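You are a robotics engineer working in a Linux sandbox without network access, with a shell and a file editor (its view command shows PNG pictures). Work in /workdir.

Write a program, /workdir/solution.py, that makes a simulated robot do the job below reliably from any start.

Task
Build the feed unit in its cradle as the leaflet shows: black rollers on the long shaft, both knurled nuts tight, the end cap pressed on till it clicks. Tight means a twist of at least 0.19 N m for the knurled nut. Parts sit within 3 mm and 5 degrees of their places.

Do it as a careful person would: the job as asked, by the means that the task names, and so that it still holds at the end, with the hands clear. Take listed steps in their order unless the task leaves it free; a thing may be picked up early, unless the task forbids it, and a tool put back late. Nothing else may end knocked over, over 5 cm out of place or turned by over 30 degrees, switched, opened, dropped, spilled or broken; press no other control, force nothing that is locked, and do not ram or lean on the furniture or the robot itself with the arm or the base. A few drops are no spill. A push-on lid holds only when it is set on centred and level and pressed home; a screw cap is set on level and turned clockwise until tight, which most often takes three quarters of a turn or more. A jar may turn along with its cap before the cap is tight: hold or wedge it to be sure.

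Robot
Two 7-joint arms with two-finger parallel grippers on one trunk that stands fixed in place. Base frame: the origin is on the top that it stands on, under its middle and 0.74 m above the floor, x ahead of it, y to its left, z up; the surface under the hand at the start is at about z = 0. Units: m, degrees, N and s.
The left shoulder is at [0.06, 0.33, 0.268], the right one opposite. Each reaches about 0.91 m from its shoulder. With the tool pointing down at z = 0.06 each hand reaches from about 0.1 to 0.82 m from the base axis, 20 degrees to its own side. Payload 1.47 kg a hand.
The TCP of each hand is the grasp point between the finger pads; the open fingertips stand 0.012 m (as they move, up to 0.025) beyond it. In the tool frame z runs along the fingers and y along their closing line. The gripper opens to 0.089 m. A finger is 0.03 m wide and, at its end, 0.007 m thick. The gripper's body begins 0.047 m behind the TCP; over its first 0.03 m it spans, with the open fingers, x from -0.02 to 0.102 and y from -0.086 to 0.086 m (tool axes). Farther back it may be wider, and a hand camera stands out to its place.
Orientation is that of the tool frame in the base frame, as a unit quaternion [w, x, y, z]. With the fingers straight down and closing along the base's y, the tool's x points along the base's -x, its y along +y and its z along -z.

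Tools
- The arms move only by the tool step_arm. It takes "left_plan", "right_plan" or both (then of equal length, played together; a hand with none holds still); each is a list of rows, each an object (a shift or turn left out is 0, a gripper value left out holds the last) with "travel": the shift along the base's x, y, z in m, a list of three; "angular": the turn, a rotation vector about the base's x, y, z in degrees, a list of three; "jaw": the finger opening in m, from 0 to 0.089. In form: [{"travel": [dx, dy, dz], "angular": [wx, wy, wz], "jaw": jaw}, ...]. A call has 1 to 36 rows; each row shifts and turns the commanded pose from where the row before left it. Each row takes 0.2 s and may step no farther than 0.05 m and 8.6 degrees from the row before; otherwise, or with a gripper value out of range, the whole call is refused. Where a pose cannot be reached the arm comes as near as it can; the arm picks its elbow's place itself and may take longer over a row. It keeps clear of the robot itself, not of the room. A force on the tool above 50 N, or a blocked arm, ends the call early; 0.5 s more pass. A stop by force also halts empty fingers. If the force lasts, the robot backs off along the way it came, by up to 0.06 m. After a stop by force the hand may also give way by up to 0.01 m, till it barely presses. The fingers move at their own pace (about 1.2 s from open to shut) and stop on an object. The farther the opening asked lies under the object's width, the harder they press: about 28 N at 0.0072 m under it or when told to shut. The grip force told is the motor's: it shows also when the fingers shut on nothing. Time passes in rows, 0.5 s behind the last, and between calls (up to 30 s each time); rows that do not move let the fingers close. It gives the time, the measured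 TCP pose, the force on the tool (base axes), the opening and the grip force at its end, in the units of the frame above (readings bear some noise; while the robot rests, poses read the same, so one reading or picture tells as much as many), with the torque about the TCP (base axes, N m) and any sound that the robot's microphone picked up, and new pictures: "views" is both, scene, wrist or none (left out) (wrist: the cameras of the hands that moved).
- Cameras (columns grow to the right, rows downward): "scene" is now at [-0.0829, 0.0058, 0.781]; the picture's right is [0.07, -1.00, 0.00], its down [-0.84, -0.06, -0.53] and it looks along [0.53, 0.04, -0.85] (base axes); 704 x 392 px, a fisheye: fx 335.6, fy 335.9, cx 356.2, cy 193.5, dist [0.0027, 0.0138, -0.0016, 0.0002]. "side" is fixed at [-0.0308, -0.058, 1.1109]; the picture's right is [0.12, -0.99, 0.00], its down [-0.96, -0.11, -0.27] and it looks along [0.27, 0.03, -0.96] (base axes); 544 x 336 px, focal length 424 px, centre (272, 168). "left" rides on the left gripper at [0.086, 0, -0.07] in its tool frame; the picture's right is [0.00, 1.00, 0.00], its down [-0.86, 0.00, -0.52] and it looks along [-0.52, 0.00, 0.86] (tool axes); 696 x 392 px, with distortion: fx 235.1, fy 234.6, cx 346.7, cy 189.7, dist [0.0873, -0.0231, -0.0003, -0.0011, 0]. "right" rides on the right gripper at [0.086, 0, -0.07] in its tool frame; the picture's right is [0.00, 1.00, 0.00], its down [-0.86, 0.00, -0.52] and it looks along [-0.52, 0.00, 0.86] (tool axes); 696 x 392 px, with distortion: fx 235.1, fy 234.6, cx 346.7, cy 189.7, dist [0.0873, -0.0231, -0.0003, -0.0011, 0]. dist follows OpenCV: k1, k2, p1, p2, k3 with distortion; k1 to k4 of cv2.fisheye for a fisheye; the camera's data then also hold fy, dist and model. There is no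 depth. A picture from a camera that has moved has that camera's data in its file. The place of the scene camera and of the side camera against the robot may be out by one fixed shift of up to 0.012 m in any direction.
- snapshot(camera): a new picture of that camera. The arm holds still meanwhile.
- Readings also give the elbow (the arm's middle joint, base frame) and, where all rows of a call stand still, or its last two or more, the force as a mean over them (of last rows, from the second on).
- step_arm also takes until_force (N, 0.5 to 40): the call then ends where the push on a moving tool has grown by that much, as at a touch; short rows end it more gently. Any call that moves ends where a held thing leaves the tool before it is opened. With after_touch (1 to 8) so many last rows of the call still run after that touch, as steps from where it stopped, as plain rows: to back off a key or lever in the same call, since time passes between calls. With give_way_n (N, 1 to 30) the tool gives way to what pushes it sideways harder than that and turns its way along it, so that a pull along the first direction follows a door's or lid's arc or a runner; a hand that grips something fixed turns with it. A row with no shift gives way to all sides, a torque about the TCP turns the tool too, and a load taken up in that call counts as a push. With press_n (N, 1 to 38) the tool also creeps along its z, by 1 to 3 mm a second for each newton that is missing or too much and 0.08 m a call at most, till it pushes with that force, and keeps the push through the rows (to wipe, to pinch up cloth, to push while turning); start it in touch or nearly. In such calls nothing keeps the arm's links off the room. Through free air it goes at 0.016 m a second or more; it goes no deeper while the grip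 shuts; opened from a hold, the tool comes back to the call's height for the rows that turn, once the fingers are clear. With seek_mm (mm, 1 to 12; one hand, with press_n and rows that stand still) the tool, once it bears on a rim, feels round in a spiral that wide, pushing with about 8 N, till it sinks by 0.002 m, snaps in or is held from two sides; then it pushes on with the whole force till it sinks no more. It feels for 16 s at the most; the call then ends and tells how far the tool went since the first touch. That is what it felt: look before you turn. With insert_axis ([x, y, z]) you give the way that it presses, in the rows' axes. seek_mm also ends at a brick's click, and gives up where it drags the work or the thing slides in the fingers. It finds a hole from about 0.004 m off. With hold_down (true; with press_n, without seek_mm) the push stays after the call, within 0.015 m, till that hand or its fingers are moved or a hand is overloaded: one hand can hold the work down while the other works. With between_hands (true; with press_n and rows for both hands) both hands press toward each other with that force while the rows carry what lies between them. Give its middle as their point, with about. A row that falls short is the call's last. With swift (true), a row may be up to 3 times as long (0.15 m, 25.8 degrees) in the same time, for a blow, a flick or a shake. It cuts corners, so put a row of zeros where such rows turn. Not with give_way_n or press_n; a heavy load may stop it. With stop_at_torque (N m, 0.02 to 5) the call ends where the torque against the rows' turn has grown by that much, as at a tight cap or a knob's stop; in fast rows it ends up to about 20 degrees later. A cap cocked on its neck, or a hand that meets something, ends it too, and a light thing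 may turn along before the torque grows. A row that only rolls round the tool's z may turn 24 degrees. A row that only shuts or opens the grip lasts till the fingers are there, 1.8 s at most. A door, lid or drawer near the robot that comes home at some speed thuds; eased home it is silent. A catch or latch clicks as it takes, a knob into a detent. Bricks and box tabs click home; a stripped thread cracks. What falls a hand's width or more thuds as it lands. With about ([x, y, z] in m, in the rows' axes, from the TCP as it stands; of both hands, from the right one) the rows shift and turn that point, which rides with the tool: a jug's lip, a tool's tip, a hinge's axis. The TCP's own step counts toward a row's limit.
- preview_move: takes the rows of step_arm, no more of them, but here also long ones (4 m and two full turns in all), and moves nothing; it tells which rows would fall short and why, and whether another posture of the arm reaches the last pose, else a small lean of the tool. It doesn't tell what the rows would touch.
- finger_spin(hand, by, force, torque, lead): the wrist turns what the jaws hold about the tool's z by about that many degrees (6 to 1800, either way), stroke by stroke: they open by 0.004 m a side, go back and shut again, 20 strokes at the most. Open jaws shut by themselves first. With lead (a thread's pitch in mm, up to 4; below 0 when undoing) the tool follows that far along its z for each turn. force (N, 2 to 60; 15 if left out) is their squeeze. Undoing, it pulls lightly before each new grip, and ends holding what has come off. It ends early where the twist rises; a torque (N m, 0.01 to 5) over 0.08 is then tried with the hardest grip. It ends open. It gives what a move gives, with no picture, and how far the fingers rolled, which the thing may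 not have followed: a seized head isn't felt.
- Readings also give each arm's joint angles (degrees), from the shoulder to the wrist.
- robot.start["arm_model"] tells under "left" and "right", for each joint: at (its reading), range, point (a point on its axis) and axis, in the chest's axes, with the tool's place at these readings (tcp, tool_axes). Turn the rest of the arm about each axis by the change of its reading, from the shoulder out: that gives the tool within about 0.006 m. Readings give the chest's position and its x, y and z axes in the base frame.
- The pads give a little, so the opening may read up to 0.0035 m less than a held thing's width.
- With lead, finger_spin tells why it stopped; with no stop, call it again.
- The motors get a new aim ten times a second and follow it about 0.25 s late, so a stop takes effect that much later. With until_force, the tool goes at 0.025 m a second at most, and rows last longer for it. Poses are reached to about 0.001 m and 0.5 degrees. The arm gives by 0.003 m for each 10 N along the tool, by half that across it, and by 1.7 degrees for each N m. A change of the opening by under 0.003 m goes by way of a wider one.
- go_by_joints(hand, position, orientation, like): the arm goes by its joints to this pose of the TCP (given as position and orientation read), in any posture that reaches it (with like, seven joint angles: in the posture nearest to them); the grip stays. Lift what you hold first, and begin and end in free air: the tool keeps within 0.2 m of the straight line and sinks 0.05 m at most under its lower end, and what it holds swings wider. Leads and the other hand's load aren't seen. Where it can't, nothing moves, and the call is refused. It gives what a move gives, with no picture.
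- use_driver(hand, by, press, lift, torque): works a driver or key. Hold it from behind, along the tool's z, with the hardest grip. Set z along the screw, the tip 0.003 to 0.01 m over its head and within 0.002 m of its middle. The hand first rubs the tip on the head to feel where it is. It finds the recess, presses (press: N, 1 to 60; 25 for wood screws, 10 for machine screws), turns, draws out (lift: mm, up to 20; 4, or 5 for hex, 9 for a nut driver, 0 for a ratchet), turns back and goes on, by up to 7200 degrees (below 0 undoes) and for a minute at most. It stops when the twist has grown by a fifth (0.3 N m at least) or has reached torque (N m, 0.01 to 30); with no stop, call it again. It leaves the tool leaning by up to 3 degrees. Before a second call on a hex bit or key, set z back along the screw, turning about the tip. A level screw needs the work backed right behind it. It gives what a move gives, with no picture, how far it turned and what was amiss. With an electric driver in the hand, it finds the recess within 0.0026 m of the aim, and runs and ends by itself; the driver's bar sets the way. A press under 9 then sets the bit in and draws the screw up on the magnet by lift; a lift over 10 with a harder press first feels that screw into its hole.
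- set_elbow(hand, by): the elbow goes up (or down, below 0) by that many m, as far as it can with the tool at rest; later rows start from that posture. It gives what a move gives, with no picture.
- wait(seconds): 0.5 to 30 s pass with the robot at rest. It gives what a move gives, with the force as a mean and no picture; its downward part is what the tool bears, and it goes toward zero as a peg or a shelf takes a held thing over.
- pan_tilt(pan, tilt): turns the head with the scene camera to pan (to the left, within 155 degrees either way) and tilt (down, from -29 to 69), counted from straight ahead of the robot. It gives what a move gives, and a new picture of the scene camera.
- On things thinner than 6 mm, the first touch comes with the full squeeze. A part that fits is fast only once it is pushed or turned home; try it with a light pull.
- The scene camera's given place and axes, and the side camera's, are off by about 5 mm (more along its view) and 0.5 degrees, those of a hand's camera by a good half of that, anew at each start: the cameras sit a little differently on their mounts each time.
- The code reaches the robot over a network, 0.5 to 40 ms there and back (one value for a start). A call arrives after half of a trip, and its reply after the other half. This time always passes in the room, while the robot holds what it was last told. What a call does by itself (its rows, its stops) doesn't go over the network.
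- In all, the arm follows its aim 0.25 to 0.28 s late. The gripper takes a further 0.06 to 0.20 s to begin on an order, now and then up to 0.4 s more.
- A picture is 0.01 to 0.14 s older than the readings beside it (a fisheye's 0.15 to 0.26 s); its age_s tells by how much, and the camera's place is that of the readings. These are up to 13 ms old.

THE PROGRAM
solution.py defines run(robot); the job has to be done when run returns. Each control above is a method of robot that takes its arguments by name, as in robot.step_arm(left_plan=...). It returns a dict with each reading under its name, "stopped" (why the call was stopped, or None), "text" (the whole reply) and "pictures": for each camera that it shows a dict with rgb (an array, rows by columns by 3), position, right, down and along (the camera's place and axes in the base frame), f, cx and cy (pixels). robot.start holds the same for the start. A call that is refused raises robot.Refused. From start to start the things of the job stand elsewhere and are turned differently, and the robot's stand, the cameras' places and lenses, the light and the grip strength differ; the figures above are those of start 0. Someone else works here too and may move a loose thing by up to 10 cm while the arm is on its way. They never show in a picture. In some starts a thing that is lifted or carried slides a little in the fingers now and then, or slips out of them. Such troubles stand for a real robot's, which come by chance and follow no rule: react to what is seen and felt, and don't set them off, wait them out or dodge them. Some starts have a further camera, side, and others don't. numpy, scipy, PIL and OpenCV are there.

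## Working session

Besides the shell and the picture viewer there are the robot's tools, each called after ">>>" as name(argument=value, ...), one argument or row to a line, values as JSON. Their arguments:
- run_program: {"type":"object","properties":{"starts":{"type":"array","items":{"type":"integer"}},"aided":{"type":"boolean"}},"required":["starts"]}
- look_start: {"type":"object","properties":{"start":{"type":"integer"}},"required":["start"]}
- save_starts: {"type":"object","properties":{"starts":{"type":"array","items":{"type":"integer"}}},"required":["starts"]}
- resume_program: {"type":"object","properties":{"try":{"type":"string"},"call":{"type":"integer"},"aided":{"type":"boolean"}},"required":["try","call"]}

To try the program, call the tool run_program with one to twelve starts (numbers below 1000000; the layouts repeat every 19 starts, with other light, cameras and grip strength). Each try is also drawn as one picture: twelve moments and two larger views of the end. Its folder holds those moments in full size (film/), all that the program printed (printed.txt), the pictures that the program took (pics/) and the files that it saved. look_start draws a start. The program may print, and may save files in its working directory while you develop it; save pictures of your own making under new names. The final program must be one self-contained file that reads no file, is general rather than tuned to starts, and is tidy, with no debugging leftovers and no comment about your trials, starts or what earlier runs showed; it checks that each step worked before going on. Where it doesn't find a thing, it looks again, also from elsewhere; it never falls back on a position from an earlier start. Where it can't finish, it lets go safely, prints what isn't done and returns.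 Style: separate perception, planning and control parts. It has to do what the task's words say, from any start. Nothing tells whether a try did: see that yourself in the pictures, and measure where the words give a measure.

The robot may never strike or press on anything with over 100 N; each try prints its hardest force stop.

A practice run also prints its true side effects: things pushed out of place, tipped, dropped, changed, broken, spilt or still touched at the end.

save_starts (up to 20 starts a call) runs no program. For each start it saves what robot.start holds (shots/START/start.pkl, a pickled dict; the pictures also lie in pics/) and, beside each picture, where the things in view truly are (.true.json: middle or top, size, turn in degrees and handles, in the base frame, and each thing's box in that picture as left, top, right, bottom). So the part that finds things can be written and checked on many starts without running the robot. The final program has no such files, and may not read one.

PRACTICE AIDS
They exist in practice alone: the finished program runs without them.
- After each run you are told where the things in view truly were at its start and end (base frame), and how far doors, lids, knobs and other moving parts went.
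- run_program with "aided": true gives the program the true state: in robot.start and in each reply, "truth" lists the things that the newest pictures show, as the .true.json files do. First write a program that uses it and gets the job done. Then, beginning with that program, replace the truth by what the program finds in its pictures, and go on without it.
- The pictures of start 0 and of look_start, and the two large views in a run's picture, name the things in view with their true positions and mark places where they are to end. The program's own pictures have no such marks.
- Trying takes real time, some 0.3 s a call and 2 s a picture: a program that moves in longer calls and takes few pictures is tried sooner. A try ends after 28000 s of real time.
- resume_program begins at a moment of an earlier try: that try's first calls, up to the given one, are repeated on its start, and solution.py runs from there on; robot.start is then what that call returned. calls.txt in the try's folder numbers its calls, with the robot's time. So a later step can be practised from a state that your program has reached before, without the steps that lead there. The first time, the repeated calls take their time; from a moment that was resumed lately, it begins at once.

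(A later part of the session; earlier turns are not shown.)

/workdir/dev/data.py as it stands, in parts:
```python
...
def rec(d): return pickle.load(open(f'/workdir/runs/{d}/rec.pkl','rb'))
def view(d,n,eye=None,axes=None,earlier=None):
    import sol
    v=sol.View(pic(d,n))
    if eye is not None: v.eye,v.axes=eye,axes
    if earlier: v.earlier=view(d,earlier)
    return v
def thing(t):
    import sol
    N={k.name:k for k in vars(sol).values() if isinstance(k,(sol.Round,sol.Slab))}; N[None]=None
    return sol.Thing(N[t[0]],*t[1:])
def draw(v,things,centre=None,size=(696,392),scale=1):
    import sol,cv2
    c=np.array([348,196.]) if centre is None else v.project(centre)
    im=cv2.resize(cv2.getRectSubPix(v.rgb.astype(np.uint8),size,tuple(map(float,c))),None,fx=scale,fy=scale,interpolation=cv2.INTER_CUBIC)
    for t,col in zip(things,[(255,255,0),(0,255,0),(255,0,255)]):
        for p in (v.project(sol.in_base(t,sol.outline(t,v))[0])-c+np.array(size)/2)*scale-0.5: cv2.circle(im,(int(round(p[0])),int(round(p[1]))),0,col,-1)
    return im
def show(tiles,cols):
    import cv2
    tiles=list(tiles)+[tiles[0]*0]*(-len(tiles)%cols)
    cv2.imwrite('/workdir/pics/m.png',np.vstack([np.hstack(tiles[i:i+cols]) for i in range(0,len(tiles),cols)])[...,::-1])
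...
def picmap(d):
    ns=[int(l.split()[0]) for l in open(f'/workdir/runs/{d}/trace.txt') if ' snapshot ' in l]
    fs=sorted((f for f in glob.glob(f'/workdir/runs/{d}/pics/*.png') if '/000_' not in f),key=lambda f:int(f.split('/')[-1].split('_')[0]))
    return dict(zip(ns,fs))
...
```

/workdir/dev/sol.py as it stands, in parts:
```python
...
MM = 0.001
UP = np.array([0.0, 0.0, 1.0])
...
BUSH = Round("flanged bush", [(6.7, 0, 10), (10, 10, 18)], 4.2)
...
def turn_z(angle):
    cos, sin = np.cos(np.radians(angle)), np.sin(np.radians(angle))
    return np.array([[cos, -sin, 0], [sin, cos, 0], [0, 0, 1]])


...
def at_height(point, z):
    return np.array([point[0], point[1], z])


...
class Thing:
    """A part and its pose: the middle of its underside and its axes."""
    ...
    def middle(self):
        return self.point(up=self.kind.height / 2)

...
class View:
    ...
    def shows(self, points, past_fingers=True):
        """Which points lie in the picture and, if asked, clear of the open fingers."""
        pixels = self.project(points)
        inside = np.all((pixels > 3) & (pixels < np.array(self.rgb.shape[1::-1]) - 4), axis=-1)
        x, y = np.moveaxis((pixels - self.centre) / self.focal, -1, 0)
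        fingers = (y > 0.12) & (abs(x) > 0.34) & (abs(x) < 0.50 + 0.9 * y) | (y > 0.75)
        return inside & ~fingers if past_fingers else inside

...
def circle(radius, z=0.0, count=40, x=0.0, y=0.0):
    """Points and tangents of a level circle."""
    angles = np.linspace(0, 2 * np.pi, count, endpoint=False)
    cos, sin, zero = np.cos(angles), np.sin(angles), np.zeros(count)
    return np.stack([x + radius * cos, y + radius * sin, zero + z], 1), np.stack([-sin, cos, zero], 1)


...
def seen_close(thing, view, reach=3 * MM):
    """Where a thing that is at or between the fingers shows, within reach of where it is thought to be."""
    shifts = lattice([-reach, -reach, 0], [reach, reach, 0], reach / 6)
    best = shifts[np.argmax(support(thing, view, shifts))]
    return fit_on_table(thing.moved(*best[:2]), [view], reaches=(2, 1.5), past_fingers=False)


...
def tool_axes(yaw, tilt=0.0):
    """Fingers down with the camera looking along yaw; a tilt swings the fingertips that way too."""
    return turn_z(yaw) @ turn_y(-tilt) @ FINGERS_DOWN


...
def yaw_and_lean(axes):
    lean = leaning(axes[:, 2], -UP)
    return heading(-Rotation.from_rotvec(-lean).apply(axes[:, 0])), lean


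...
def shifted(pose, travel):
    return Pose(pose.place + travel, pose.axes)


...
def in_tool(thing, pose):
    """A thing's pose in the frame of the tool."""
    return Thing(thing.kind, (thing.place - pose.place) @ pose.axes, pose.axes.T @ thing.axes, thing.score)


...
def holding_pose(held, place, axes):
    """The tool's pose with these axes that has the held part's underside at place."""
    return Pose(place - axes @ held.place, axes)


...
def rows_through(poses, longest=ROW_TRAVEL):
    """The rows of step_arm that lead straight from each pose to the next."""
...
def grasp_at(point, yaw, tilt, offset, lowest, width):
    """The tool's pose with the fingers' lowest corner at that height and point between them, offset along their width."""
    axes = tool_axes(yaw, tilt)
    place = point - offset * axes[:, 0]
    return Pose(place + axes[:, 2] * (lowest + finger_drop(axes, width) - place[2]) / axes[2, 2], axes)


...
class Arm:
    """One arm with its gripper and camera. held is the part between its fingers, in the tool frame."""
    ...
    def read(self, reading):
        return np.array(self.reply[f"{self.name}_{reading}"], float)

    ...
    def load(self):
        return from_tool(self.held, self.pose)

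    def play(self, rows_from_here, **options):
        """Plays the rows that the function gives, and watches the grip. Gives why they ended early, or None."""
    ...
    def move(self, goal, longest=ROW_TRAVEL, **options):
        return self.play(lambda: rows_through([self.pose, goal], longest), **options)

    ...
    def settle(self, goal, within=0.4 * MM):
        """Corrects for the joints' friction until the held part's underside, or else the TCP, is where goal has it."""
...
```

```bash
cd /workdir/runs; grep -E "TUMB|EXAM" 015_start1/trace.txt | cut -c1-230 | head -14; ls 015_start1/film; ls 015_start1/pics | sed -n '1,3p;150,156p'; cat ../dev/data.py
```

```text
# 531 TUMB knurled nut [(array([ 17., 186.,   7.]), 0.4), (array([297., 390.,   9.]), 0.18), (array([290., -78.,  14.]), 0.17), (array([290.,  36.,  15.]), 0.13)]
# 540 EXAM knurled nut [297.  389.8   9.5] 0.18 -> [296.9 390.    9.2] lean 180 score 0.13 true [-278.9 -204.    -2.2    0. ]
# 550 EXAM knurled nut [289.8 -77.8  13.6] 0.17 -> [288.6 -87.4  22. ] lean 137 score 0.08 true None
# 559 EXAM knurled nut [289.8  36.1  15.4] 0.13 -> [295.7  34.8  13.1] lean 120 score 0.09 true None
# 596 TUMB knurled nut [(array([ 16., 186.,   6.]), 0.38), (array([298., 390.,   4.]), 0.21), (array([376., 387.,   9.]), 0.18), (array([442., 390.,   9.]), 0.18)]
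# 605 EXAM knurled nut [297.5 390.4   3.6] 0.21 -> [296.9 389.9   9.2] lean 180 score 0.13 true [-278.9 -203.9   -2.2    0. ]
# 614 EXAM knurled nut [375.7 386.6   9.4] 0.18 -> [375.6 384.2   9.9] lean 4 score 0.08 true [-357.6 -198.2   -2.9    0. ]
# 623 EXAM knurled nut [441.9 389.6   9.4] 0.18 -> [441.9 390.2  10. ] lean 180 score 0.08 true None
# 685 TUMB knurled nut [(array([ 16., 186.,   7.]), 0.39), (array([290., -84.,  13.]), 0.16), (array([290.,  36.,  12.]), 0.15), (array([295., 393.,  11.]), 0.13)]
# 694 EXAM knurled nut [289.8 -83.7  12.5] 0.16 -> [286.9 -86.7  22.7] lean 46 score 0.12 true None
# 703 EXAM knurled nut [289.9  35.9  12.3] 0.15 -> [295.1  38.4  14.7] lean 118 score 0.08 true None
# 714 EXAM knurled nut [294.8 392.7  10.6] 0.13 -> [296.9 390.    9.1] lean 180 score 0.12 true None
# 751 TUMB knurled nut [(array([ 17., 186.,   6.]), 0.4), (array([297., 390.,   9.]), 0.26), (array([376., 387.,  10.]), 0.18), (array([354.,   4.,  15.]), 0.16)]
# 761 EXAM knurled nut [297.4 390.4   8.9] 0.26 -> [296.8 389.9   9.3] lean 180 score 0.13 true [-278.8 -203.9   -2.3    0. ]
00_0s.png
01_49s.png
02_108s.png
03_174s.png
04_282s.png
05_442s.png
06_609s.png
07_799s.png
08_993s.png
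09_1256s.png
10_1551s.png
11_1841s.png
000_left.json
000_left.png
000_right.json
443_right.png
450_right.json
450_right.png
456_right.json
456_right.png
459_right.json
459_right.png
import pickle,glob,json,numpy as np
from PIL import Image
np.set_printoptions(precision=2,suppress=True,linewidth=170)
def survey(s): return pickle.load(open(glob.glob(f'/workdir/runs/00[789]_start{s+19}/log.pkl')[0],'rb'))[1:]
def log(n): return pickle.load(open(glob.glob(f'/workdir/runs/{n:03d}_start*/log.pkl')[0],'rb'))
def truth(s):
    th={}
    for f in glob.glob(f'/workdir/shots/{s}/pics/*.true.json'):
        for t in json.load(open(f))['things']: th[(t['name'],tuple(t['centre']))]=t
    return list(th.values())
def cradle_xy(s):
    t=[t for t in truth(s) if t['name']=='long drive shaft'][0]['centre']; return np.array([t[0]-0.07,t[1]-0.299,0])
def drop(s): return pickle.load(open(f'/workdir/runs/011_start{s}/drop.pkl','rb'))
def pic(d,n):
    f=glob.glob(f'/workdir/runs/{d}/pics/{n:03d}_*.png')[0]; j=json.load(open(f[:-3]+'json')); j['rgb']=np.array(Image.open(f).convert('RGB')); return j
def rec(d): return pickle.load(open(f'/workdir/runs/{d}/rec.pkl','rb'))
def view(d,n,eye=None,axes=None,earlier=None):
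    import sol
    v=sol.View(pic(d,n))
    if eye is not None: v.eye,v.axes=eye,axes
    if earlier: v.earlier=view(d,earlier)
    return v
def thing(t):
    import sol
    N={k.name:k for k in vars(sol).values() if isinstance(k,(sol.Round,sol.Slab))}; N[None]=None
    return sol.Thing(N[t[0]],*t[1:])
def draw(v,things,centre=None,size=(696,392),scale=1):
    import sol,cv2
    c=np.array([348,196.]) if centre is None else v.project(centre)
    im=cv2.resize(cv2.getRectSubPix(v.rgb.astype(np.uint8),size,tuple(map(float,c))),None,fx=scale,fy=scale,interpolation=cv2.INTER_CUBIC)
    for t,col in zip(things,[(255,255,0),(0,255,0),(255,0,255)]):
        for p in (v.project(sol.in_base(t,sol.outline(t,v))[0])-c+np.array(size)/2)*scale-0.5: cv2.circle(im,(int(round(p[0])),int(round(p[1]))),0,col,-1)
    return im
def show(tiles,cols):
    import cv2
    tiles=list(tiles)+[tiles[0]*0]*(-len(tiles)%cols)
    cv2.imwrite('/workdir/pics/m.png',np.vstack([np.hstack(tiles[i:i+cols]) for i in range(0,len(tiles),cols)])[...,::-1])
import functools
@functools.lru_cache(None)
def picmap(d):
    ns=[int(l.split()[0]) for l in open(f'/workdir/runs/{d}/trace.txt') if ' snapshot ' in l]
    fs=sorted((f for f in glob.glob(f'/workdir/runs/{d}/pics/*.png') if '/000_' not in f),key=lambda f:int(f.split('/')[-1].split('_')[0]))
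    return dict(zip(ns,fs))
def pic(d,n):
    f=picmap(d)[n]; j=json.load(open(f[:-3]+'json')); j['rgb']=np.array(Image.open(f).convert('RGB')); return j
```

View /workdir/runs/015_start1/film.png

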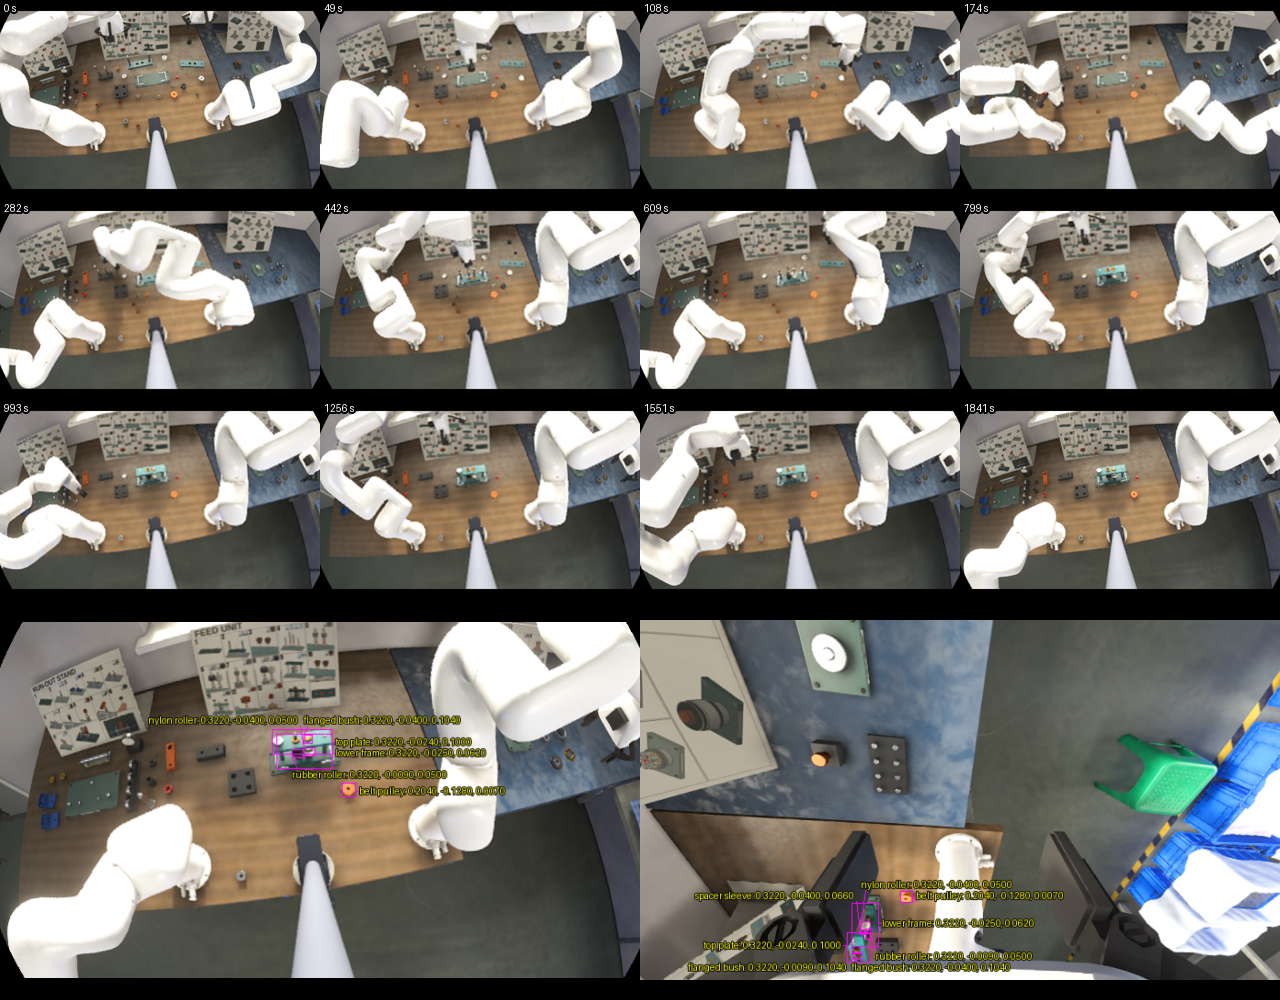

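```bash
cd /workdir/runs; grep -B4 "# 350 TROUBLE" 015_start5/trace.txt | cut -c1-170; grep -B4 "# 226 TROUBLE" 015_start12/trace.txt | cut -c1-170; grep -B8 -A8 "# 474 TROUBLE" 015_start5/trace.txt | cut -c1-150;  grep -B11 -A10 "# 100 TROUBLE" 015_start16/trace.txt | cut -c1-150
cat > ../dev/stat.py <<'E'
import sys,glob,re,collections
S=collections.defaultdict(list)
for f in sorted(sum([glob.glob(f'/workdir/runs/{r}_*/trace.txt') for r in sys.argv[1:]],[])):
    cur=None
    for l in open(f):
        m=re.match(r'# \d+ TAKE (\d+) (.*?) (left|right) (fit|aside)',l)
        if m:
            cur=[] if m[4]=='fit' else None
            if cur is not None: S[int(m[1]),m[2]].append(cur)
        m=re.match(r'# \d+ (DOWN|STIR|SEEK) .*?\[(.*?)\]',l)
        if m and cur is not None:
            v=list(map(float,m[2].split()))
            if m[1]=='DOWN': cur.append('%.0f'%v[2] if abs(v[0])<50 else 'T')
            else: cur.append('~' if m[1]=='STIR' else '@')
for k in sorted(S): print(k[0],k[1][:7],' '.join(''.join(c) for c in S[k] if c))
E
mv ../dev/stat.py ../dev/t_stat.py; python ../dev/t_stat.py 015
```

```text
347 532.9 step r 1  [ 383.3 -552.4   26.1] [0.2, -0.2, -0.2] 0.0297   
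348 537.0 step r 18  [ 321.9 -339.8  177.4] [-1.3, -0.3, -0.2] 0.0297   
350 snapshot {'camera': 'right'}
# 350 SEEN fit white roller [ 0.3 -2.9  0. ] 0.43 true [-0.1  0.9  2.7  0. ]
# 350 TROUBLE it has slid in the fingers
223 345.7 step r 1  [342.2 177.  114.5] [-0.3, 0.6, 0.4] 0.008   
224 350.1 step r 19  [270.2 -91.5 260.3] [0.7, -0.1, -1.2] 0.008   
226 snapshot {'camera': 'right'}
# 226 SEEN fit short shaft [-0.1  2.5  0. ] 0.29 true [-0.1 -1.   0.1  0. ]
# 226 TROUBLE it has slid in the fingers
469 snapshot {'camera': 'right'}
# 469 SEEN seat_high spacer sleeve [-0.8  0.6  0. ] 0.43 true [0.1 0.5 0.  0. ]
# 469 TAKE 11 black roller right aside cost 1.0 [  58.6 -469.3    0. ] lean 0 tilt 24 24 roll 211 215 t 718.8
470 723.2 step r 18  [  59.3 -468.9  150.1] [0.2, 0.4, -0.9] 0.0379   
471 728.0 step r 2 {'until_force': 6} [  60.  -470.1   61.5] [0.0, 0.2, -0.4] 0.0379   
473 snapshot {'camera': 'right'}
# 473 SEEN take black roller [ 1.2 -1.1  0. ] 0.60 true [ 1.4 -0.7  0.   0. ]
474 731.2 step r 1 {'until_force': 6} [  57.1 -470.2   28.2] [-0.5, 0.7, 4.6] 0.0379 the force on the tool changed by as much as was asked; the c  
# 474 TROUBLE the right hand did not get to [ 0.1 -0.5  0. ] (stopped in row 1 (right hand): the force on the tool changed by as much as was asked; th
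# 474 TAKE 11 black roller right aside cost 1.0 [  58.6 -469.3    0. ] lean 0 tilt 24 24 roll 181 174 t 731.2
475 734.0 step r 10  [  59.4 -467.1  148.7] [1.4, -1.0, -0.1] 0.0379   
476 738.0 step r 2 {'until_force': 6} [  57.3 -470.7   59.7] [-0.2, 0.6, 0.3] 0.0379   
478 snapshot {'camera': 'right'}
# 478 SEEN take black roller [ 0.7 -1.2  0. ] 0.60 true [ 1.4 -0.7  0.   0. ]
479 739.8 step r 1  [  58.9 -469.4   59.9] [0.5, 0.4, -0.4] 0.0379   
480 741.5 step r 1 {'until_force': 6} [  58.9 -469.3   31.5] [0.6, 1.1, -0.2] 0.0379   
481 742.2 step r 1  [  60.  -469.8   30.1] [-0.6, -0.2, 0.4] 0.0379   
# 90 DOWN [-118.7  -79.3    0.1] False
91 157.3 step r 1  [ 206.1 -109.3   28.8] [-0.2, -0.8, 0.3] 0.0246   
# 91 TAKE 0 lower frame right fit cost 1.9 [395.4 -29.4   0. ] lean 0 tilt 0 0 roll 220 220 t 157.3
92 161.6 step r 10  [398.1 -23.7 211.9] [-0.7, 0.1, 0.4] 0.0888   
94 snapshot {'camera': 'right'}
95 164.1 step r 4  [395.6 -21.7 150.8] [0.0, -0.7, 0.3] 0.0519   
96 168.8 step r 3 {'until_force': 6} [395.7 -18.9  44.4] [0.6, 0.0, 0.2] 0.0519   
98 snapshot {'camera': 'right'}
# 98 SEEN take lower frame [-0.1 -0.2  0. ] 0.38 true [0.5 0.5 0.  0. ]
99 170.6 step r 1  [395.9 -21.5  45.3] [0.6, 0.2, 0.1] 0.0519   
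100 172.2 step r 1 {'until_force': 6} [395.1 -22.   27. ] [0.1, 1.1, 0.0] 0.0517 the force on the tool changed by as much as was asked; the c  
# 100 TROUBLE the right hand did not get to [ 0.4 -0.   0. ] (stopped in row 1 (right hand): the force on the tool changed by as much as was asked; th
# 100 TAKE 0 lower frame right fit cost 2.1 [395.4 -29.4   0. ] lean 0 tilt -10 -10 roll 219 219 t 172.2
101 176.0 step r 7  [395.5 -12.5 208.4] [0.0, -0.1, 0.1] 0.0889   
103 snapshot {'camera': 'right'}
104 178.4 step r 4  [398.8 -12.  151.8] [0.1, -0.3, 0.1] 0.0521   
105 183.0 step r 3 {'until_force': 6} [397.3  -7.7  45.8] [-0.6, 0.4, -0.1] 0.0521   
107 snapshot {'camera': 'right'}
# 107 SEEN take lower frame [-0.2 -0.5  0. ] 0.37 true [0.2 0.6 0.  0. ]
108 184.8 step r 1  [396.9 -12.3  48.6] [0.3, -0.2, -1.1] 0.0521   
109 186.2 step r 1 {'until_force': 6} [397.6 -10.2  27.8] [-0.2, 0.0, -0.2] 0.0521   
110 186.9 step r 1  [397.6 -12.3  29.1] [-0.4, 0.3, 0.4] 0.0521   
0 lower f 8 13~8 14~8 14~8 8 8 14~8 14~14~8 12T 8
1 flanged 11 19~10 10 10 9 10 10 20~10 10 10
2 flanged 10 10 19~10 19~10 10 10 20~17~12T T T T 19~10 20~10 19~10
3 long sh 8 10 10 10 10 10 10 10 10
4 short s 10 10 10 10 T 28~10 10 10 10 10
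5 spacer  70 71 70 71 70 70 70 70
6 spacer  73 70 69 70 71 70 70 70
7 black r 71 69 70 71 70 72 70 69
8 white r 71 70 69 71 70 71 T 71 69
9 spacer  71 70 70 70 72 71 72 70
10 spacer  71 70 70 72 72 70 69 70
11 black r 72 72 72 72 72 72 72 72
12 white r 72 71 72 72 72 72 73 72
13 top pla 95 116~105T 95 115~105T 95 114~105T 115~105T 95
14 flanged 104~95 104~95 95 95 95
15 flanged 104~95 95 105~104~94 95 95
16 knurled 113T 112T 112T 112T 112T
17 knurled 113T 112T 114T 112T
18 belt pu 113 113 113 113
19 end cap 129127 128126 129126
```

```bash
cd /workdir/dev; python - <<'E'
from data import *
import sol
d='015_start16'; R=rec(d)
ns=[n for n in picmap(d) if 170<n<260]; print(ns)
tiles=[]
for n in [175]+[n for n in ns if n>189][:40]:
    v=view(d,n); p=np.array([0.322,-0.04,0.028 if n>175 else 0.06])
    if v.shows(p,False) and np.linalg.norm(v.eye-p)<0.33: tiles.append((np.linalg.norm(v.eye-p),draw(v,[],p,(80,70),4)))
tiles.sort(key=lambda t:t[0]); print([round(t[0],2) for t in tiles])
show([t[1] for t in tiles[:8]],4)
E
cd ../runs; grep -h "SEEN seat.*lower frame" 015_*/trace.txt | cut -c1-110; grep -h -B4 "SEEN seat_low lower frame" 015_*/trace.txt | grep DOWN
```

```text
[175, 192, 195, 198, 201, 204, 208, 211, 214, 217, 220, 223, 226, 229, 233, 245, 258]
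[np.float64(0.13), np.float64(0.14), np.float64(0.16), np.float64(0.17), np.float64(0.22), np.float64(0.3), np.float64(0.3), np.float64(0.32), np.float64(0.32)]
# 113 SEEN seat_low lower frame [0.7 0.1 0. ] 0.26 true [0.1 0.2 0.  0. ]
# 116 SEEN seat_high lower frame [ 0.9 -0.   0. ] 0.72 true [0.1 0.2 0.  0. ]
# 158 SEEN seat_low lower frame [0.8 0.7 0. ] 0.29 true [ 0.1 -0.3  0.   0. ]
# 161 SEEN seat_high lower frame [ 0.2 -0.1  0. ] 0.70 true [ 0.1 -0.3  0.   0. ]
# 124 SEEN seat_low lower frame [-0.1 -1.9  0. ] 0.28 true [-0.5 -0.1  0.   0. ]
# 127 SEEN seat_high lower frame [ 0.1 -0.1  0. ] 0.69 true [-0.5 -0.1  0.   0. ]
# 141 SEEN seat_low lower frame [ 0.4 -0.1  0. ] 0.26 true [-0.1  0.1  0.   0. ]
# 144 SEEN seat_high lower frame [-0.2  0.   0. ] 0.73 true [-0.1  0.1  0.   0. ]
# 146 SEEN seat_low lower frame [-0.5 -0.   0. ] 0.28 true [-0.1 -0.2  0.   0. ]
# 149 SEEN seat_high lower frame [-0.5  0.4  0. ] 0.70 true [-0.1 -0.2  0.   0. ]
# 169 SEEN seat_low lower frame [ 1.1 -0.   0. ] 0.32 true [-0.3 -0.1  0.   0. ]
# 172 SEEN seat_high lower frame [ 1.2 -0.3  0. ] 0.70 true [-0.3 -0.1  0.   0. ]
# 132 SEEN seat_low lower frame [0.2 0.  0. ] 0.32 true [-0.2  0.4  0.   0. ]
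# 135 SEEN seat_high lower frame [0.1 0.4 0. ] 0.66 true [-0.2  0.4  0.   0. ]
# 164 SEEN seat_low lower frame [0.3 0.8 0. ] 0.28 true [-0.9  0.7  0.   0. ]
# 167 SEEN seat_high lower frame [0.3 0.  0. ] 0.78 true [-0.9  0.7  0.   0. ]
# 132 SEEN seat_low lower frame [0.3 0.2 0. ] 0.27 true [ 0.1 -0.   0.   0. ]
# 135 SEEN seat_high lower frame [-0.2 -0.3  0. ] 0.73 true [ 0.1 -0.   0.   0. ]
# 95 SEEN seat_low lower frame [ 0.1 -0.4  0. ] 0.29 true [-0.3 -0.1  0.   0. ]
# 98 SEEN seat_high lower frame [-0.2 -0.6  0. ] 0.72 true [-0.3 -0.1  0.   0. ]
# 110 DOWN [0.6 0.2 8.2] True
# 155 DOWN [0.2 0.3 8. ] True
# 121 DOWN [-0.1  1.2  7.9] True
# 138 DOWN [0.1 0.1 8.1] False
# 143 DOWN [-0.4  0.2  8.4] False
# 166 DOWN [-0.3  0.2  8.2] True
# 129 DOWN [ 0.2 -0.1  8.3] True
# 161 DOWN [-0.5 -0.   8. ] True
# 130 DOWN [ 322.1 -332.4   44.5] True
# 92 DOWN [-0.5 -0.4  8.3] True
```

View /workdir/pics/m.png

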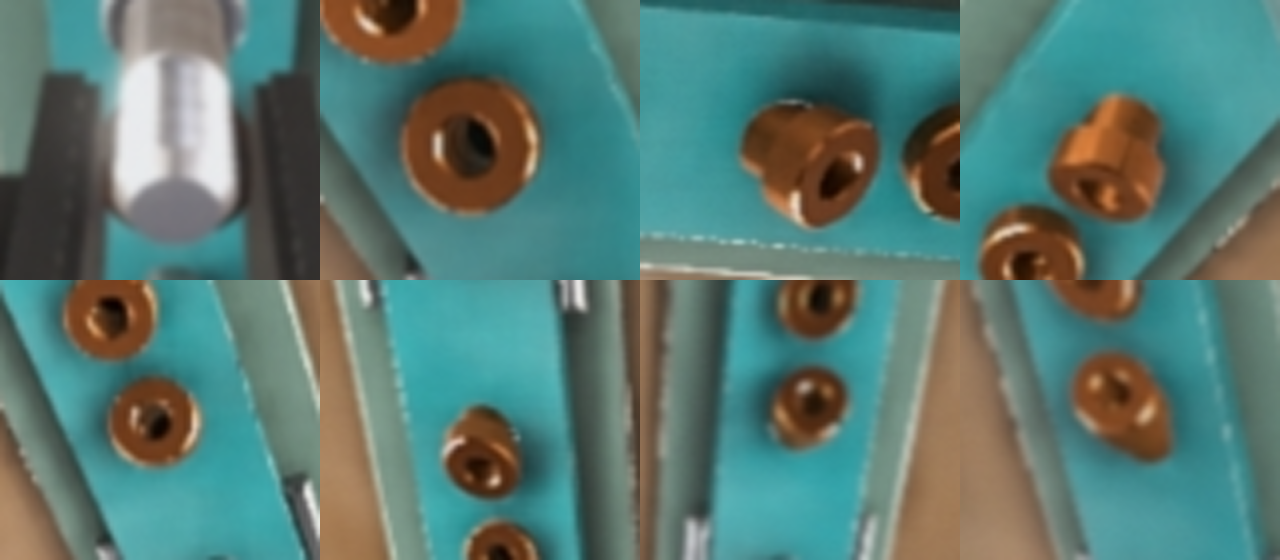

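```bash
cd /workdir/dev; cat > x4.py <<'E'

def run(robot):
    np.set_printoptions(precision=1,suppress=True)
    a=Arm(robot,'right'); hole=np.array([0.3223,-0.0405,0.0196])
    a.held_width=a.width; axes=tool_axes(yaw_and_lean(a.pose.axes)[0])
    a.held=in_tool(Thing(BUSH,[0,0,0]),grasp_at(np.zeros(3),0,0,0,10.8*MM,0.02))
    print(a.read('gripper_force'),yaw_and_lean(a.pose.axes))
    def truth():
        t=robot.snapshot(camera='right')['truth']; t=t['things'] if isinstance(t,dict) else t
        b=min((x for x in t if 'bush' in x['name']),key=lambda x:np.linalg.norm(x['centre']-a.load.middle)); return 't%s'%b.get('tilt',0)+'/%.0f'%((b['centre'][2]-a.load.middle[2])*1000)
    rel=lambda: str((a.load.place-at_height(hole,0))*1000)
    def above(off,h): return holding_pose(a.held,hole+off+h*UP,axes)
    def down(force,pace): return bool(a.move(shifted(a.pose,(0.0085-a.load.place[2])*UP),pace,until_force=force))
    def stir(r,n):
        pose,ring=a.pose,circle(r,count=8)[0]
        a.play(lambda: rows_through([pose,*(shifted(pose,p) for p in ring),pose]),press_n=n,insert_axis=[0,0,-1])
    for mode,force,pace,press in (('peck',2,0.8,0),('stir',2,0.8,2),('stir',3,1.2,3),('stir',5,3,5)):
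        print(mode,force,pace,press)
        for ang in (225,270,90,0,135,315):
            off=1.3*MM*turn_z(ang)[:,0]
            a.move(above(off,3*MM)); a.settle(above(off,2*MM))
            s=down(force,pace*MM); out=[ang,rel(),s,truth()]
            for k in range(4):
                if a.load.place[2]<0.0115: break
                if mode=='peck': a.move(above(0,1.5*MM)); a.settle(above(0,1.5*MM))
                else: stir((0.7,1.3,1,1.5)[k]*MM,press); out+=['~',rel()]
                s=down(force,pace*MM); out+=[rel(),s,truth()]
            print(*out,a.reply['clock'])
            a.move(shifted(a.pose,(0.024-a.load.place[2])*UP),3*MM)
E
cat sol.py x4.py > ../solution.py; grep "^#" ../runs/015_start16/trace.txt | sed -n '/# 189 TROUBLE/,$p' | head -12 | cut -c1-190
```

```text
# 189 TROUBLE the fingers find its top +7 mm from where it belongs
# 189 SEARCH flanged bush
# 220 TUMB flanged bush [(array([322., -37.,  22.]), 0.41), (array([444., 398.,   9.]), 0.21), (array([373., 390.,  11.]), 0.17), (array([199.,  28.,  17.]), 0.16)]
# 229 EXAM flanged bush [321.9 -36.9  22.2] 0.41 -> [322.4 -38.8  24.7] lean 33 score 0.43 true [-0.4 -0.2  0.3 34. ]
# 229 TAKE 2 flanged bush left fit cost 1.7 [513.7 238.9   0. ] lean 0 tilt 0 0 roll 301 305 t 374.4
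# 233 SEEN take flanged bush [0.2 0.3 0. ] 0.46 true [-0.7  0.1 -0.   0. ]
# 245 SEEN fit flanged bush [0.1 0.3 0. ] 0.46 true [-0.1  0.1 -0.3  0. ]
# 246 TROUBLE the left hand did not get to [ 0.3 -0.   0.1] (stopped in row 3 (left hand): the force on the tool changed by as much as was asked; the commanded pose now lies on the row's lin
# 254 DOWN [192.2 278.   -0. ] True
# 255 SEARCH flanged bush
# 296 EXAM flanged bush [513.6 239.6   9. ] 0.46 -> [513.4 239.7   9.2] lean 1 score 0.46 true [-0.4  0.3 -0.2  0. ]
# 296 TAKE 2 flanged bush left fit cost 1.7 [214.7  80.2   0. ] lean 0 tilt 0 0 roll 148 145 t 493.2
```

>>> resume_program(
  try="015_start16",
  call=174,
  aided=true,
)

```text
start 16: the program ran to its end; ended at 659 s after 424 calls; force stops 0; side effects: fu bush is still touched; picture: runs/020_start16/film.png
truly, at the start (base frame, m): lower frame middle [0.395, -0.029, 0.054], turned -98.0 degrees; top plate middle [0.47, -0.095, 0.005], turned -95.0 degrees; flanged bush middle [0.293, 0.249, 0.009], turned 30.0 degrees; flanged bush middle [0.215, 0.081, 0.009], turned 69.0 degrees; flanged bush middle [0.238, -0.016, 0.009], turned -153.0 degrees; flanged bush middle [0.513, 0.239, 0.009], turned -48.0 degrees; long drive shaft middle [0.392, 0.274, 0.068], turned -90.0 degrees; short idler shaft middle [0.392, 0.226, 0.056], turned -90.0 degrees; spacer sleeve middle [0.197, 0.029, 0.006], turned -107.0 degrees; rubber roller middle [0.453, -0.211, 0.01], turned 56.0 degrees; spacer sleeve middle [0.387, -0.37, 0.006], turned 103.0 degrees; rubber roller middle [0.374, -0.316, 0.01], turned 173.0 degrees; spacer sleeve middle [0.332, -0.289, 0.006], turned -87.0 degrees; nylon roller middle [0.186, -0.057, 0.01], turned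 53.0 degrees; spacer sleeve middle [0.19, -0.165, 0.006], turned 172.0 degrees; nylon roller middle [0.355, -0.178, 0.01], turned -136.0 degrees
truly, at the end (base frame, m): lower frame middle [0.322, -0.025, 0.062], turned -90.0 degrees; top plate middle [0.47, -0.095, 0.005], turned -95.0 degrees; flanged bush middle [0.323, -0.045, 0.043], turned 3.0 degrees; flanged bush middle [0.215, 0.081, 0.009], turned 69.0 degrees; flanged bush middle [0.322, -0.01, 0.019], turned -164.0 degrees; flanged bush middle [0.513, 0.239, 0.009], turned -48.0 degrees; long drive shaft middle [0.392, 0.274, 0.068], turned -90.0 degrees; short idler shaft middle [0.392, 0.226, 0.056], turned -90.0 degrees; spacer sleeve middle [0.197, 0.029, 0.006], turned -107.0 degrees; rubber roller middle [0.453, -0.211, 0.01], turned 56.0 degrees; spacer sleeve middle [0.387, -0.37, 0.006], turned 103.0 degrees; rubber roller middle [0.374, -0.316, 0.01], turned 173.0 degrees; spacer sleeve middle [0.332, -0.289, 0.006], turned -87.0 degrees; nylon roller middle [0.186, -0.057, 0.01], turned 53.0 degrees; spacer sleeve middle [0.203, -0.104, 0.006], turned -158.0 degrees; nylon roller middle [0.355, -0.178, 0.01], turned -136.0 degrees
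~ [-1.2 -0.3 20. ] [-1.2 -0.3 20. ] True t0/-1 ~ [-0.9 -0.3 17.9] [-1.  -0.3 14.5] True t1/-1 ~ [-1.1 -0.  10.9] [-1.1 -0.  10.9] True t0/-1 408.2
270 [-0.2 -1.2 20.5] True t0/-1 ~ [ 0.3 -0.5 20. ] [-0.6  0.  18.1] True t1/-1 ~ [-0.1 -0.4 14.8] [-0.6 -0.1 11.1] True t2/-1 422.2
90 [ 0.4  1.1 20. ] True t2/-1 ~ [-0.1  0.6 17.9] [ 0.6  1.4 11.8] True t1/-1 ~ [ 0.7  1.6 10.7] [ 0.7  1.8 10.7] True t0/-1 435.7
0 [ 2.   0.8 20.4] True t0/-0 ~ [ 1.2 -0.2 20.4] [ 1.2 -0.3 20.5] True t0/-1 ~ [ 0.7 -0.1 17. ] [ 0.7  0.9 11.8] True t0/-1 ~ [ 0.6  0.  10.6] [ 0.6 -0.1 10.5] True t0/-1 450.9
135 [-1.3  0.5 20.4] True t0/-0 ~ [-1.3 -0.3 14.8] [-1.3 -0.2 10.6] True t0/-1 463.1
315 [ 0.6  0.5 20.7] True t0/-1 ~ [ 1.  -0.3 20.1] [ 1.1 -0.4 20.2] True t0/-1 ~ [ 0.4  0.  16.6] [ 0.8  0.8 10.6] True t0/-1 479.5
stir 3 1.2 3
225 [-1.3 -0.1 17.2] True t0/-0 ~ [-0.9 -0.  13.1] [-1.2 -0.  10.5] True t0/-1 488.2
270 [ 0.8 -2.  20.9] True t3/-1 ~ [ 1.4 -1.5 20.6] [ 0.9 -1.6 20.6] True t3/-1 ~ [ 0.8 -1.5 20.6] [ 0.5 -1.5 20.6] True t3/-1 ~ [ 0.7 -1.2 20.3] [ 0.5 -1.1 20.3] True t3/-0 ~ [-0.3 -0.6 16.2] [ 0.2 -0.  10.8] True t2/-1 510.3
90 [-0.6  1.2 10.8] True t2/-1 519.9
0 [ 1.2  0.3 20.5] True t2/-1 ~ [ 2.2  0.1 20.5] [ 2.  -0.  20.6] True t2/-1 ~ [ 1.8  0.8 20.6] [ 2.3  0.9 20.7] True t2/-1 ~ [ 2.6  0.7 20.6] [ 2.4  0.5 20.7] True t2/-1 ~ [ 2.9  0.2 20.6] [ 2.7  0.2 20.5] True t0/-1 539.9
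135 [-0.8  1.7 10.4] True t0/-0 545.2
315 [ 1.5 -1.  20.5] True t0/-1 ~ [ 1.1 -1.3 20.5] [ 0.8 -1.2 20.4] True t0/-0 ~ [ 1.  -0.7 20.1] [ 0.8 -0.7 20.1] True t0/-0 ~ [ 0.5 -0.2 14. ] [ 0.  -0.  10.4] True t0/-0 563.8
stir 5 3 5
225 [-0.6 -0.3 10.3] True t0/-0 572.3
270 [ 0.6 -1.5 20. ] True t3/-0 ~ [ 0.4 -1.6 19.5] [ 0.6 -1.9 19.4] True t9/1 ~ [ 1.  -2.  18.6] [ 0.6 -2.5 18.1] True t13/2 ~ [ 0.7 -2.2 17.6] [ 0.6 -3.3 17.8] True t14/2 ~ [ 0.8 -3.7 17.9] [-0.4 -4.8 17.4] True t19/3 593.5
90 [ 0.9  1.2 16.7] True t21/3 ~ [ 0.6  2.6 14.7] [ 0.6  1.4 14.1] True t30/4 ~ [ 0.6  1.8 13.7] [ 0.9  2.4 12.3] True t39/5 ~ [ 0.9  2.3 12.3] [ 0.9  2.  12.3] True t41/5 ~ [ 0.9  1.7 12.3] [ 1.1  0.8 12.8] True t43/5 613.5
0 [ 1.1  0.4 13.1] True t45/6 ~ [ 0.9  1.1 12. ] [ 1.   0.8 12.7] True t48/6 ~ [ 0.9  1.1 12.3] [ 1.2  0.5 12.7] True t53/6 ~ [ 1.4  1.  12.2] [ 1.3  0.8 12.4] True t56/7 ~ [ 1.6  1.2 11.2] [ 1.2  1.1 11.5] True t56/6 635.1
135 [-0.9  1.6 10.4] True t57/7 643.7
315 [ 1.1 -1.3 13.9] True t56/7 ~ [ 1.4 -0.6 13.8] [ 0.8 -1.7 13. ] True t64/8 ~ [ 1.1 -1.5 12.3] [ 1.5 -1.   9.4] True t76/10 657.5
```

```bash
cd /workdir/runs; cat 020_start16/printed.txt
```

```text
28.5 (np.float64(89.83791869503706), array([-0., -0.,  0.]))
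peck 2 0.8 0
225 [-1.5 -1.6 20.8] True t0/-1 [ 0.  -0.  20.9] True t0/-1 [ 0.  -0.1 21. ] True t0/-1 [-0.2  0.2 19.7] True t1/-1 [-0.1  0.3 20.1] True t0/-1 286.0
270 [ 0.4 -1.5 21. ] True t1/-1 [ 1.  -0.2 20.5] True t1/-1 [ 0.4  0.4 18.4] True t1/-1 [ 0.6  0.2 14.4] True t0/-0 [ 0.5  0.3 11. ] True t0/-1 315.8
90 [-0.4  0.8 19.5] True t0/-1 [ 0.4  0.3 19.9] True t1/-1 [-0.6  0.1 19.6] True t0/-1 [ 0.3  0.1 11. ] True t1/-1 337.9
0 [ 1.9  0.5 20.9] True t0/-1 [ 0.6  0.1 20.1] True t0/-1 [ 0.6  0.2 19.6] True t0/-1 [ 0.2  0.2 19.8] True t0/-1 [-0.4  0.2 11.1] True t0/-1 364.1
135 [-0.7  1.6 11. ] True t1/-1 374.3
315 [ 0.9 -0.7 20.9] True t1/-1 [ 0.  -0.  20.9] True t0/-1 [ 0.2 -1.2 20.8] True t0/-1 [-0.4  0.3 10.9] True t0/-1 389.7
stir 2 0.8 2
225 [-1.7 -0.1 20.8] True t1/-1 ~ [-2.3 -1.  20.9] [-2.  -1.  20.9] True t1/-1 ~ [-1.2 -0.3 20. ] [-1.2 -0.3 20. ] True t0/-1 ~ [-0.9 -0.3 17.9] [-1.  -0.3 14.5] True t1/-1 ~ [-1.1 -0.  10.9] [-1.1 -0.  10.9] True t0/-1 408.2
270 [-0.2 -1.2 20.5] True t0/-1 ~ [ 0.3 -0.5 20. ] [-0.6  0.  18.1] True t1/-1 ~ [-0.1 -0.4 14.8] [-0.6 -0.1 11.1] True t2/-1 422.2
90 [ 0.4  1.1 20. ] True t2/-1 ~ [-0.1  0.6 17.9] [ 0.6  1.4 11.8] True t1/-1 ~ [ 0.7  1.6 10.7] [ 0.7  1.8 10.7] True t0/-1 435.7
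0 [ 2.   0.8 20.4] True t0/-0 ~ [ 1.2 -0.2 20.4] [ 1.2 -0.3 20.5] True t0/-1 ~ [ 0.7 -0.1 17. ] [ 0.7  0.9 11.8] True t0/-1 ~ [ 0.6  0.  10.6] [ 0.6 -0.1 10.5] True t0/-1 450.9
135 [-1.3  0.5 20.4] True t0/-0 ~ [-1.3 -0.3 14.8] [-1.3 -0.2 10.6] True t0/-1 463.1
315 [ 0.6  0.5 20.7] True t0/-1 ~ [ 1.  -0.3 20.1] [ 1.1 -0.4 20.2] True t0/-1 ~ [ 0.4  0.  16.6] [ 0.8  0.8 10.6] True t0/-1 479.5
stir 3 1.2 3
225 [-1.3 -0.1 17.2] True t0/-0 ~ [-0.9 -0.  13.1] [-1.2 -0.  10.5] True t0/-1 488.2
270 [ 0.8 -2.  20.9] True t3/-1 ~ [ 1.4 -1.5 20.6] [ 0.9 -1.6 20.6] True t3/-1 ~ [ 0.8 -1.5 20.6] [ 0.5 -1.5 20.6] True t3/-1 ~ [ 0.7 -1.2 20.3] [ 0.5 -1.1 20.3] True t3/-0 ~ [-0.3 -0.6 16.2] [ 0.2 -0.  10.8] True t2/-1 510.3
90 [-0.6  1.2 10.8] True t2/-1 519.9
0 [ 1.2  0.3 20.5] True t2/-1 ~ [ 2.2  0.1 20.5] [ 2.  -0.  20.6] True t2/-1 ~ [ 1.8  0.8 20.6] [ 2.3  0.9 20.7] True t2/-1 ~ [ 2.6  0.7 20.6] [ 2.4  0.5 20.7] True t2/-1 ~ [ 2.9  0.2 20.6] [ 2.7  0.2 20.5] True t0/-1 539.9
135 [-0.8  1.7 10.4] True t0/-0 545.2
315 [ 1.5 -1.  20.5] True t0/-1 ~ [ 1.1 -1.3 20.5] [ 0.8 -1.2 20.4] True t0/-0 ~ [ 1.  -0.7 20.1] [ 0.8 -0.7 20.1] True t0/-0 ~ [ 0.5 -0.2 14. ] [ 0.  -0.  10.4] True t0/-0 563.8
stir 5 3 5
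225 [-0.6 -0.3 10.3] True t0/-0 572.3
270 [ 0.6 -1.5 20. ] True t3/-0 ~ [ 0.4 -1.6 19.5] [ 0.6 -1.9 19.4] True t9/1 ~ [ 1.  -2.  18.6] [ 0.6 -2.5 18.1] True t13/2 ~ [ 0.7 -2.2 17.6] [ 0.6 -3.3 17.8] True t14/2 ~ [ 0.8 -3.7 17.9] [-0.4 -4.8 17.4] True t19/3 593.5
90 [ 0.9  1.2 16.7] True t21/3 ~ [ 0.6  2.6 14.7] [ 0.6  1.4 14.1] True t30/4 ~ [ 0.6  1.8 13.7] [ 0.9  2.4 12.3] True t39/5 ~ [ 0.9  2.3 12.3] [ 0.9  2.  12.3] True t41/5 ~ [ 0.9  1.7 12.3] [ 1.1  0.8 12.8] True t43/5 613.5
0 [ 1.1  0.4 13.1] True t45/6 ~ [ 0.9  1.1 12. ] [ 1.   0.8 12.7] True t48/6 ~ [ 0.9  1.1 12.3] [ 1.2  0.5 12.7] True t53/6 ~ [ 1.4  1.  12.2] [ 1.3  0.8 12.4] True t56/7 ~ [ 1.6  1.2 11.2] [ 1.2  1.1 11.5] True t56/6 635.1
135 [-0.9  1.6 10.4] True t57/7 643.7
315 [ 1.1 -1.3 13.9] True t56/7 ~ [ 1.4 -0.6 13.8] [ 0.8 -1.7 13. ] True t64/8 ~ [ 1.1 -1.5 12.3] [ 1.5 -1.   9.4] True t76/10 657.5
```

```bash
cd /workdir/dev; cat > t_seat.py <<'E'
from sol import *
from data import *
import collections,os
S=collections.defaultdict(lambda:collections.defaultdict(list))
for d in sorted(os.listdir('../runs')):
    if not d.startswith('015'): continue
    R=rec(d); prev=None; last=None
    for r in R:
        if r['who']=='fit': prev=r
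        if r['who'] in('seat_low','seat_high'):
            S[r['step'],r['thing'][0]][r['who']].append(r['seen'][3])
        if r['who']=='seat_high':
            t=thing(r['thing'])
            S[r['step'],r['thing'][0]]['before'].append(seen_close(t,view(d,prev['n'],*prev['eye']),1.5*MM).score)
            if last: S[r['step'],r['thing'][0]]['before'].append(seen_close(t,view(d,last['n'],*last['eye']),1.5*MM).score)
            S[r['step'],r['thing'][0]]['hand'].append(prev['seen'][3])
            last=r
for k in sorted(S): print(k[0],k[1][:8].ljust(8),*[w+' '+' '.join('%2d'%round(100*x) for x in np.percentile(v,[0,50,100]))+' |' for w,v in S[k].items()])
E
OMP_NUM_THREADS=1 python t_seat.py; cd ../runs; grep -A14 "TAKE 17" 015_start7/trace.txt | head -1;  grep -h " fing " 015_start{7,11}/trace.txt | cut -c1-200; sed -n '/TAKE 19/,$p' 015_start15/trace.txt | tail -16 | cut -c1-190
```

```text
0 lower fr seat_low 26 28 32 | seat_high 66 71 78 | before 13 14 20 | hand 22 26 31 |
1 flanged  seat_low  6 42 50 | seat_high 47 61 77 | before 13 19 21 | hand 42 47 62 |
2 flanged  seat_low  7 10 12 | seat_high 51 57 74 | before 19 24 31 | hand 25 28 42 |
3 long sha seat_low 41 45 50 | seat_high 44 49 54 | before 16 23 28 | hand 33 38 42 |
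4 short sh seat_low 23 36 45 | seat_high 40 49 52 | before 13 20 26 | hand 26 30 33 |
5 spacer s seat_low 14 27 34 | seat_high 27 28 33 | before 16 29 49 | hand 31 45 60 |
6 spacer s seat_low 21 31 39 | seat_high 23 35 43 | before 13 30 43 | hand 28 38 59 |
7 black ro seat_low 21 33 39 | seat_high 30 40 50 | before 13 17 23 | hand 38 46 51 |
8 white ro seat_low 28 32 46 | seat_high 34 44 59 | before 13 18 25 | hand 39 47 49 |
9 spacer s seat_low 16 33 42 | seat_high 31 44 55 | before 11 18 22 | hand 34 45 69 |
10 spacer s seat_low 29 40 44 | seat_high 32 44 47 | before  9 21 30 | hand 32 47 69 |
11 black ro seat_low 28 38 45 | seat_high 38 41 47 | before 16 20 24 | hand 36 47 53 |
12 white ro seat_low 25 29 40 | seat_high 40 42 46 | before 12 21 26 | hand 44 45 49 |
13 top plat seat_low 45 50 58 | seat_high 58 60 62 | before  7 19 33 | hand 53 68 74 |
14 flanged  seat_low 33 36 40 | seat_high 43 49 50 | before 15 19 26 | hand 38 51 55 |
15 flanged  seat_low 29 33 43 | seat_high 46 53 61 | before 22 26 31 | hand 41 47 53 |
16 knurled  seat_low 26 30 39 | seat_high 50 59 61 | before 12 18 25 | hand 45 50 53 |
17 knurled  seat_low 33 34 38 | seat_high 51 55 58 | before  0 14 19 | hand 48 51 59 |
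18 belt pul seat_low 51 51 53 | seat_high 51 52 54 | before 13 16 21 | hand 49 53 56 |
19 end cap  seat_low 37 40 53 | seat_high 44 47 58 | before 17 22 25 | hand 35 38 40 |
# 543 TAKE 17 knurled nut right fit cost 0.5 [ 234.8 -120.8    0. ] lean 0 tilt 0 0 roll 320 331 t 934.9
533 822.1 fing r 0 {'hand': 'right', 'by': 1080, 'lead': 1.25, 'torque': 0.28} [321.8 -64.5 136. ] [-0.3, -0.6, -0.4] 0.0392   950.0
534 884.5 fing r 0 {'hand': 'right', 'by': 1080, 'lead': 1.25, 'torque': 0.28} [321.5 -65.  132.4] [1.6, -0.2, -0.1] 0.038   940.0
535 928.2 fing r 0 {'hand': 'right', 'by': 1080, 'lead': 1.25, 'torque': 0.28} [322.  -65.2 131.1] [0.4, 0.6, -0.1] 0.0385 the twist at the wrist rose to the torque asked for  285.0
563 1023.5 fing r 0 {'hand': 'right', 'by': 1080, 'lead': 1.25, 'torque': 0.28} [ 322.1 -185.1  137.1] [0.2, -0.8, 0.2] 0.0393   1080.0
564 1087.5 fing r 0 {'hand': 'right', 'by': 1080, 'lead': 1.25, 'torque': 0.28} [ 321.8 -185.3  132. ] [-0.6, -1.3, -0.1] 0.0386   1070.0
565 1109.9 fing r 0 {'hand': 'right', 'by': 1080, 'lead': 1.25, 'torque': 0.28} [ 321.5 -185.3  131.2] [0.3, -1.1, 0.0] 0.0386 the twist at the wrist rose to the torque asked for  31.0
517 848.1 fing r 0 {'hand': 'right', 'by': 1080, 'lead': 1.25, 'torque': 0.28} [321.6  35.9 136.6] [0.1, 0.3, -0.2] 0.0385   1080.0
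518 908.9 fing r 0 {'hand': 'right', 'by': 1080, 'lead': 1.25, 'torque': 0.28} [321.6  35.  133. ] [0.0, -0.5, 0.6] 0.0385   920.0
519 933.7 fing r 0 {'hand': 'right', 'by': 1080, 'lead': 1.25, 'torque': 0.28} [321.6  35.6 132.1] [-0.1, 0.2, -0.2] 0.0385 the twist at the wrist rose to the torque asked for  135.0
540 1020.4 fing r 0 {'hand': 'right', 'by': 1080, 'lead': 1.25, 'torque': 0.28} [321.3 -84.5 139.2] [0.3, -0.3, 0.1] 0.0387   940.0
541 1081.7 fing r 0 {'hand': 'right', 'by': 1080, 'lead': 1.25, 'torque': 0.28} [321.9 -84.9 134.5] [0.8, 0.2, 0.2] 0.0395   920.0
542 1115.9 fing r 0 {'hand': 'right', 'by': 1080, 'lead': 1.25, 'torque': 0.28} [321.1 -85.  133.8] [-0.1, 0.0, -0.4] 0.0385 the twist at the wrist rose to the torque asked for  300.0
634 1254.5 step r 1  [272.9 -59.3 167.4] [0.0, -0.1, 0.6] 0.0162   
635 1255.2 step r 1  [271.7 -59.5 168.3] [-0.1, 0.7, -0.7] 0.0162   
636 1256.0 step r 1  [271.7 -59.7 167.3] [-0.2, 0.1, -0.4] 0.0162   
637 1256.7 step r 1  [271.8 -59.8 167.4] [-0.2, 0.9, 0.8] 0.0162   
638 1258.0 step r 4 {'until_force': 5} [271.8 -59.2 156. ] [0.4, -0.2, 2.7] 0.0162   
# 638 DOWN [ -0.4   0.4 128.3] False
639 1259.4 step r 4 {'until_force': 22} [273.2 -57.9 153.5] [-3.5, -0.9, 18.8] 0.0162  snap 
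# 639 DOWN [  1.1   1.8 125.8] False
640 1260.9 step r 1  [273.  -58.1 153.4] [0.1, -0.2, -0.6] 0.0238   
642 snapshot {'camera': 'right'}
# 642 SEEN seat_low end cap [1.3 0.2 0. ] 0.37 true None
643 1262.8 step r 1  [270.6 -58.4 182.8] [-0.2, 0.4, -0.6] 0.0238   
645 snapshot {'camera': 'right'}
# 645 SEEN seat_high end cap [1.5 0.4 0. ] 0.47 true None
646 1269.9 step r 24  [  91.7 -680.   347.9] [0.3, -0.6, 1.7] 0.0888   
# 646 END 20 1269.9
```

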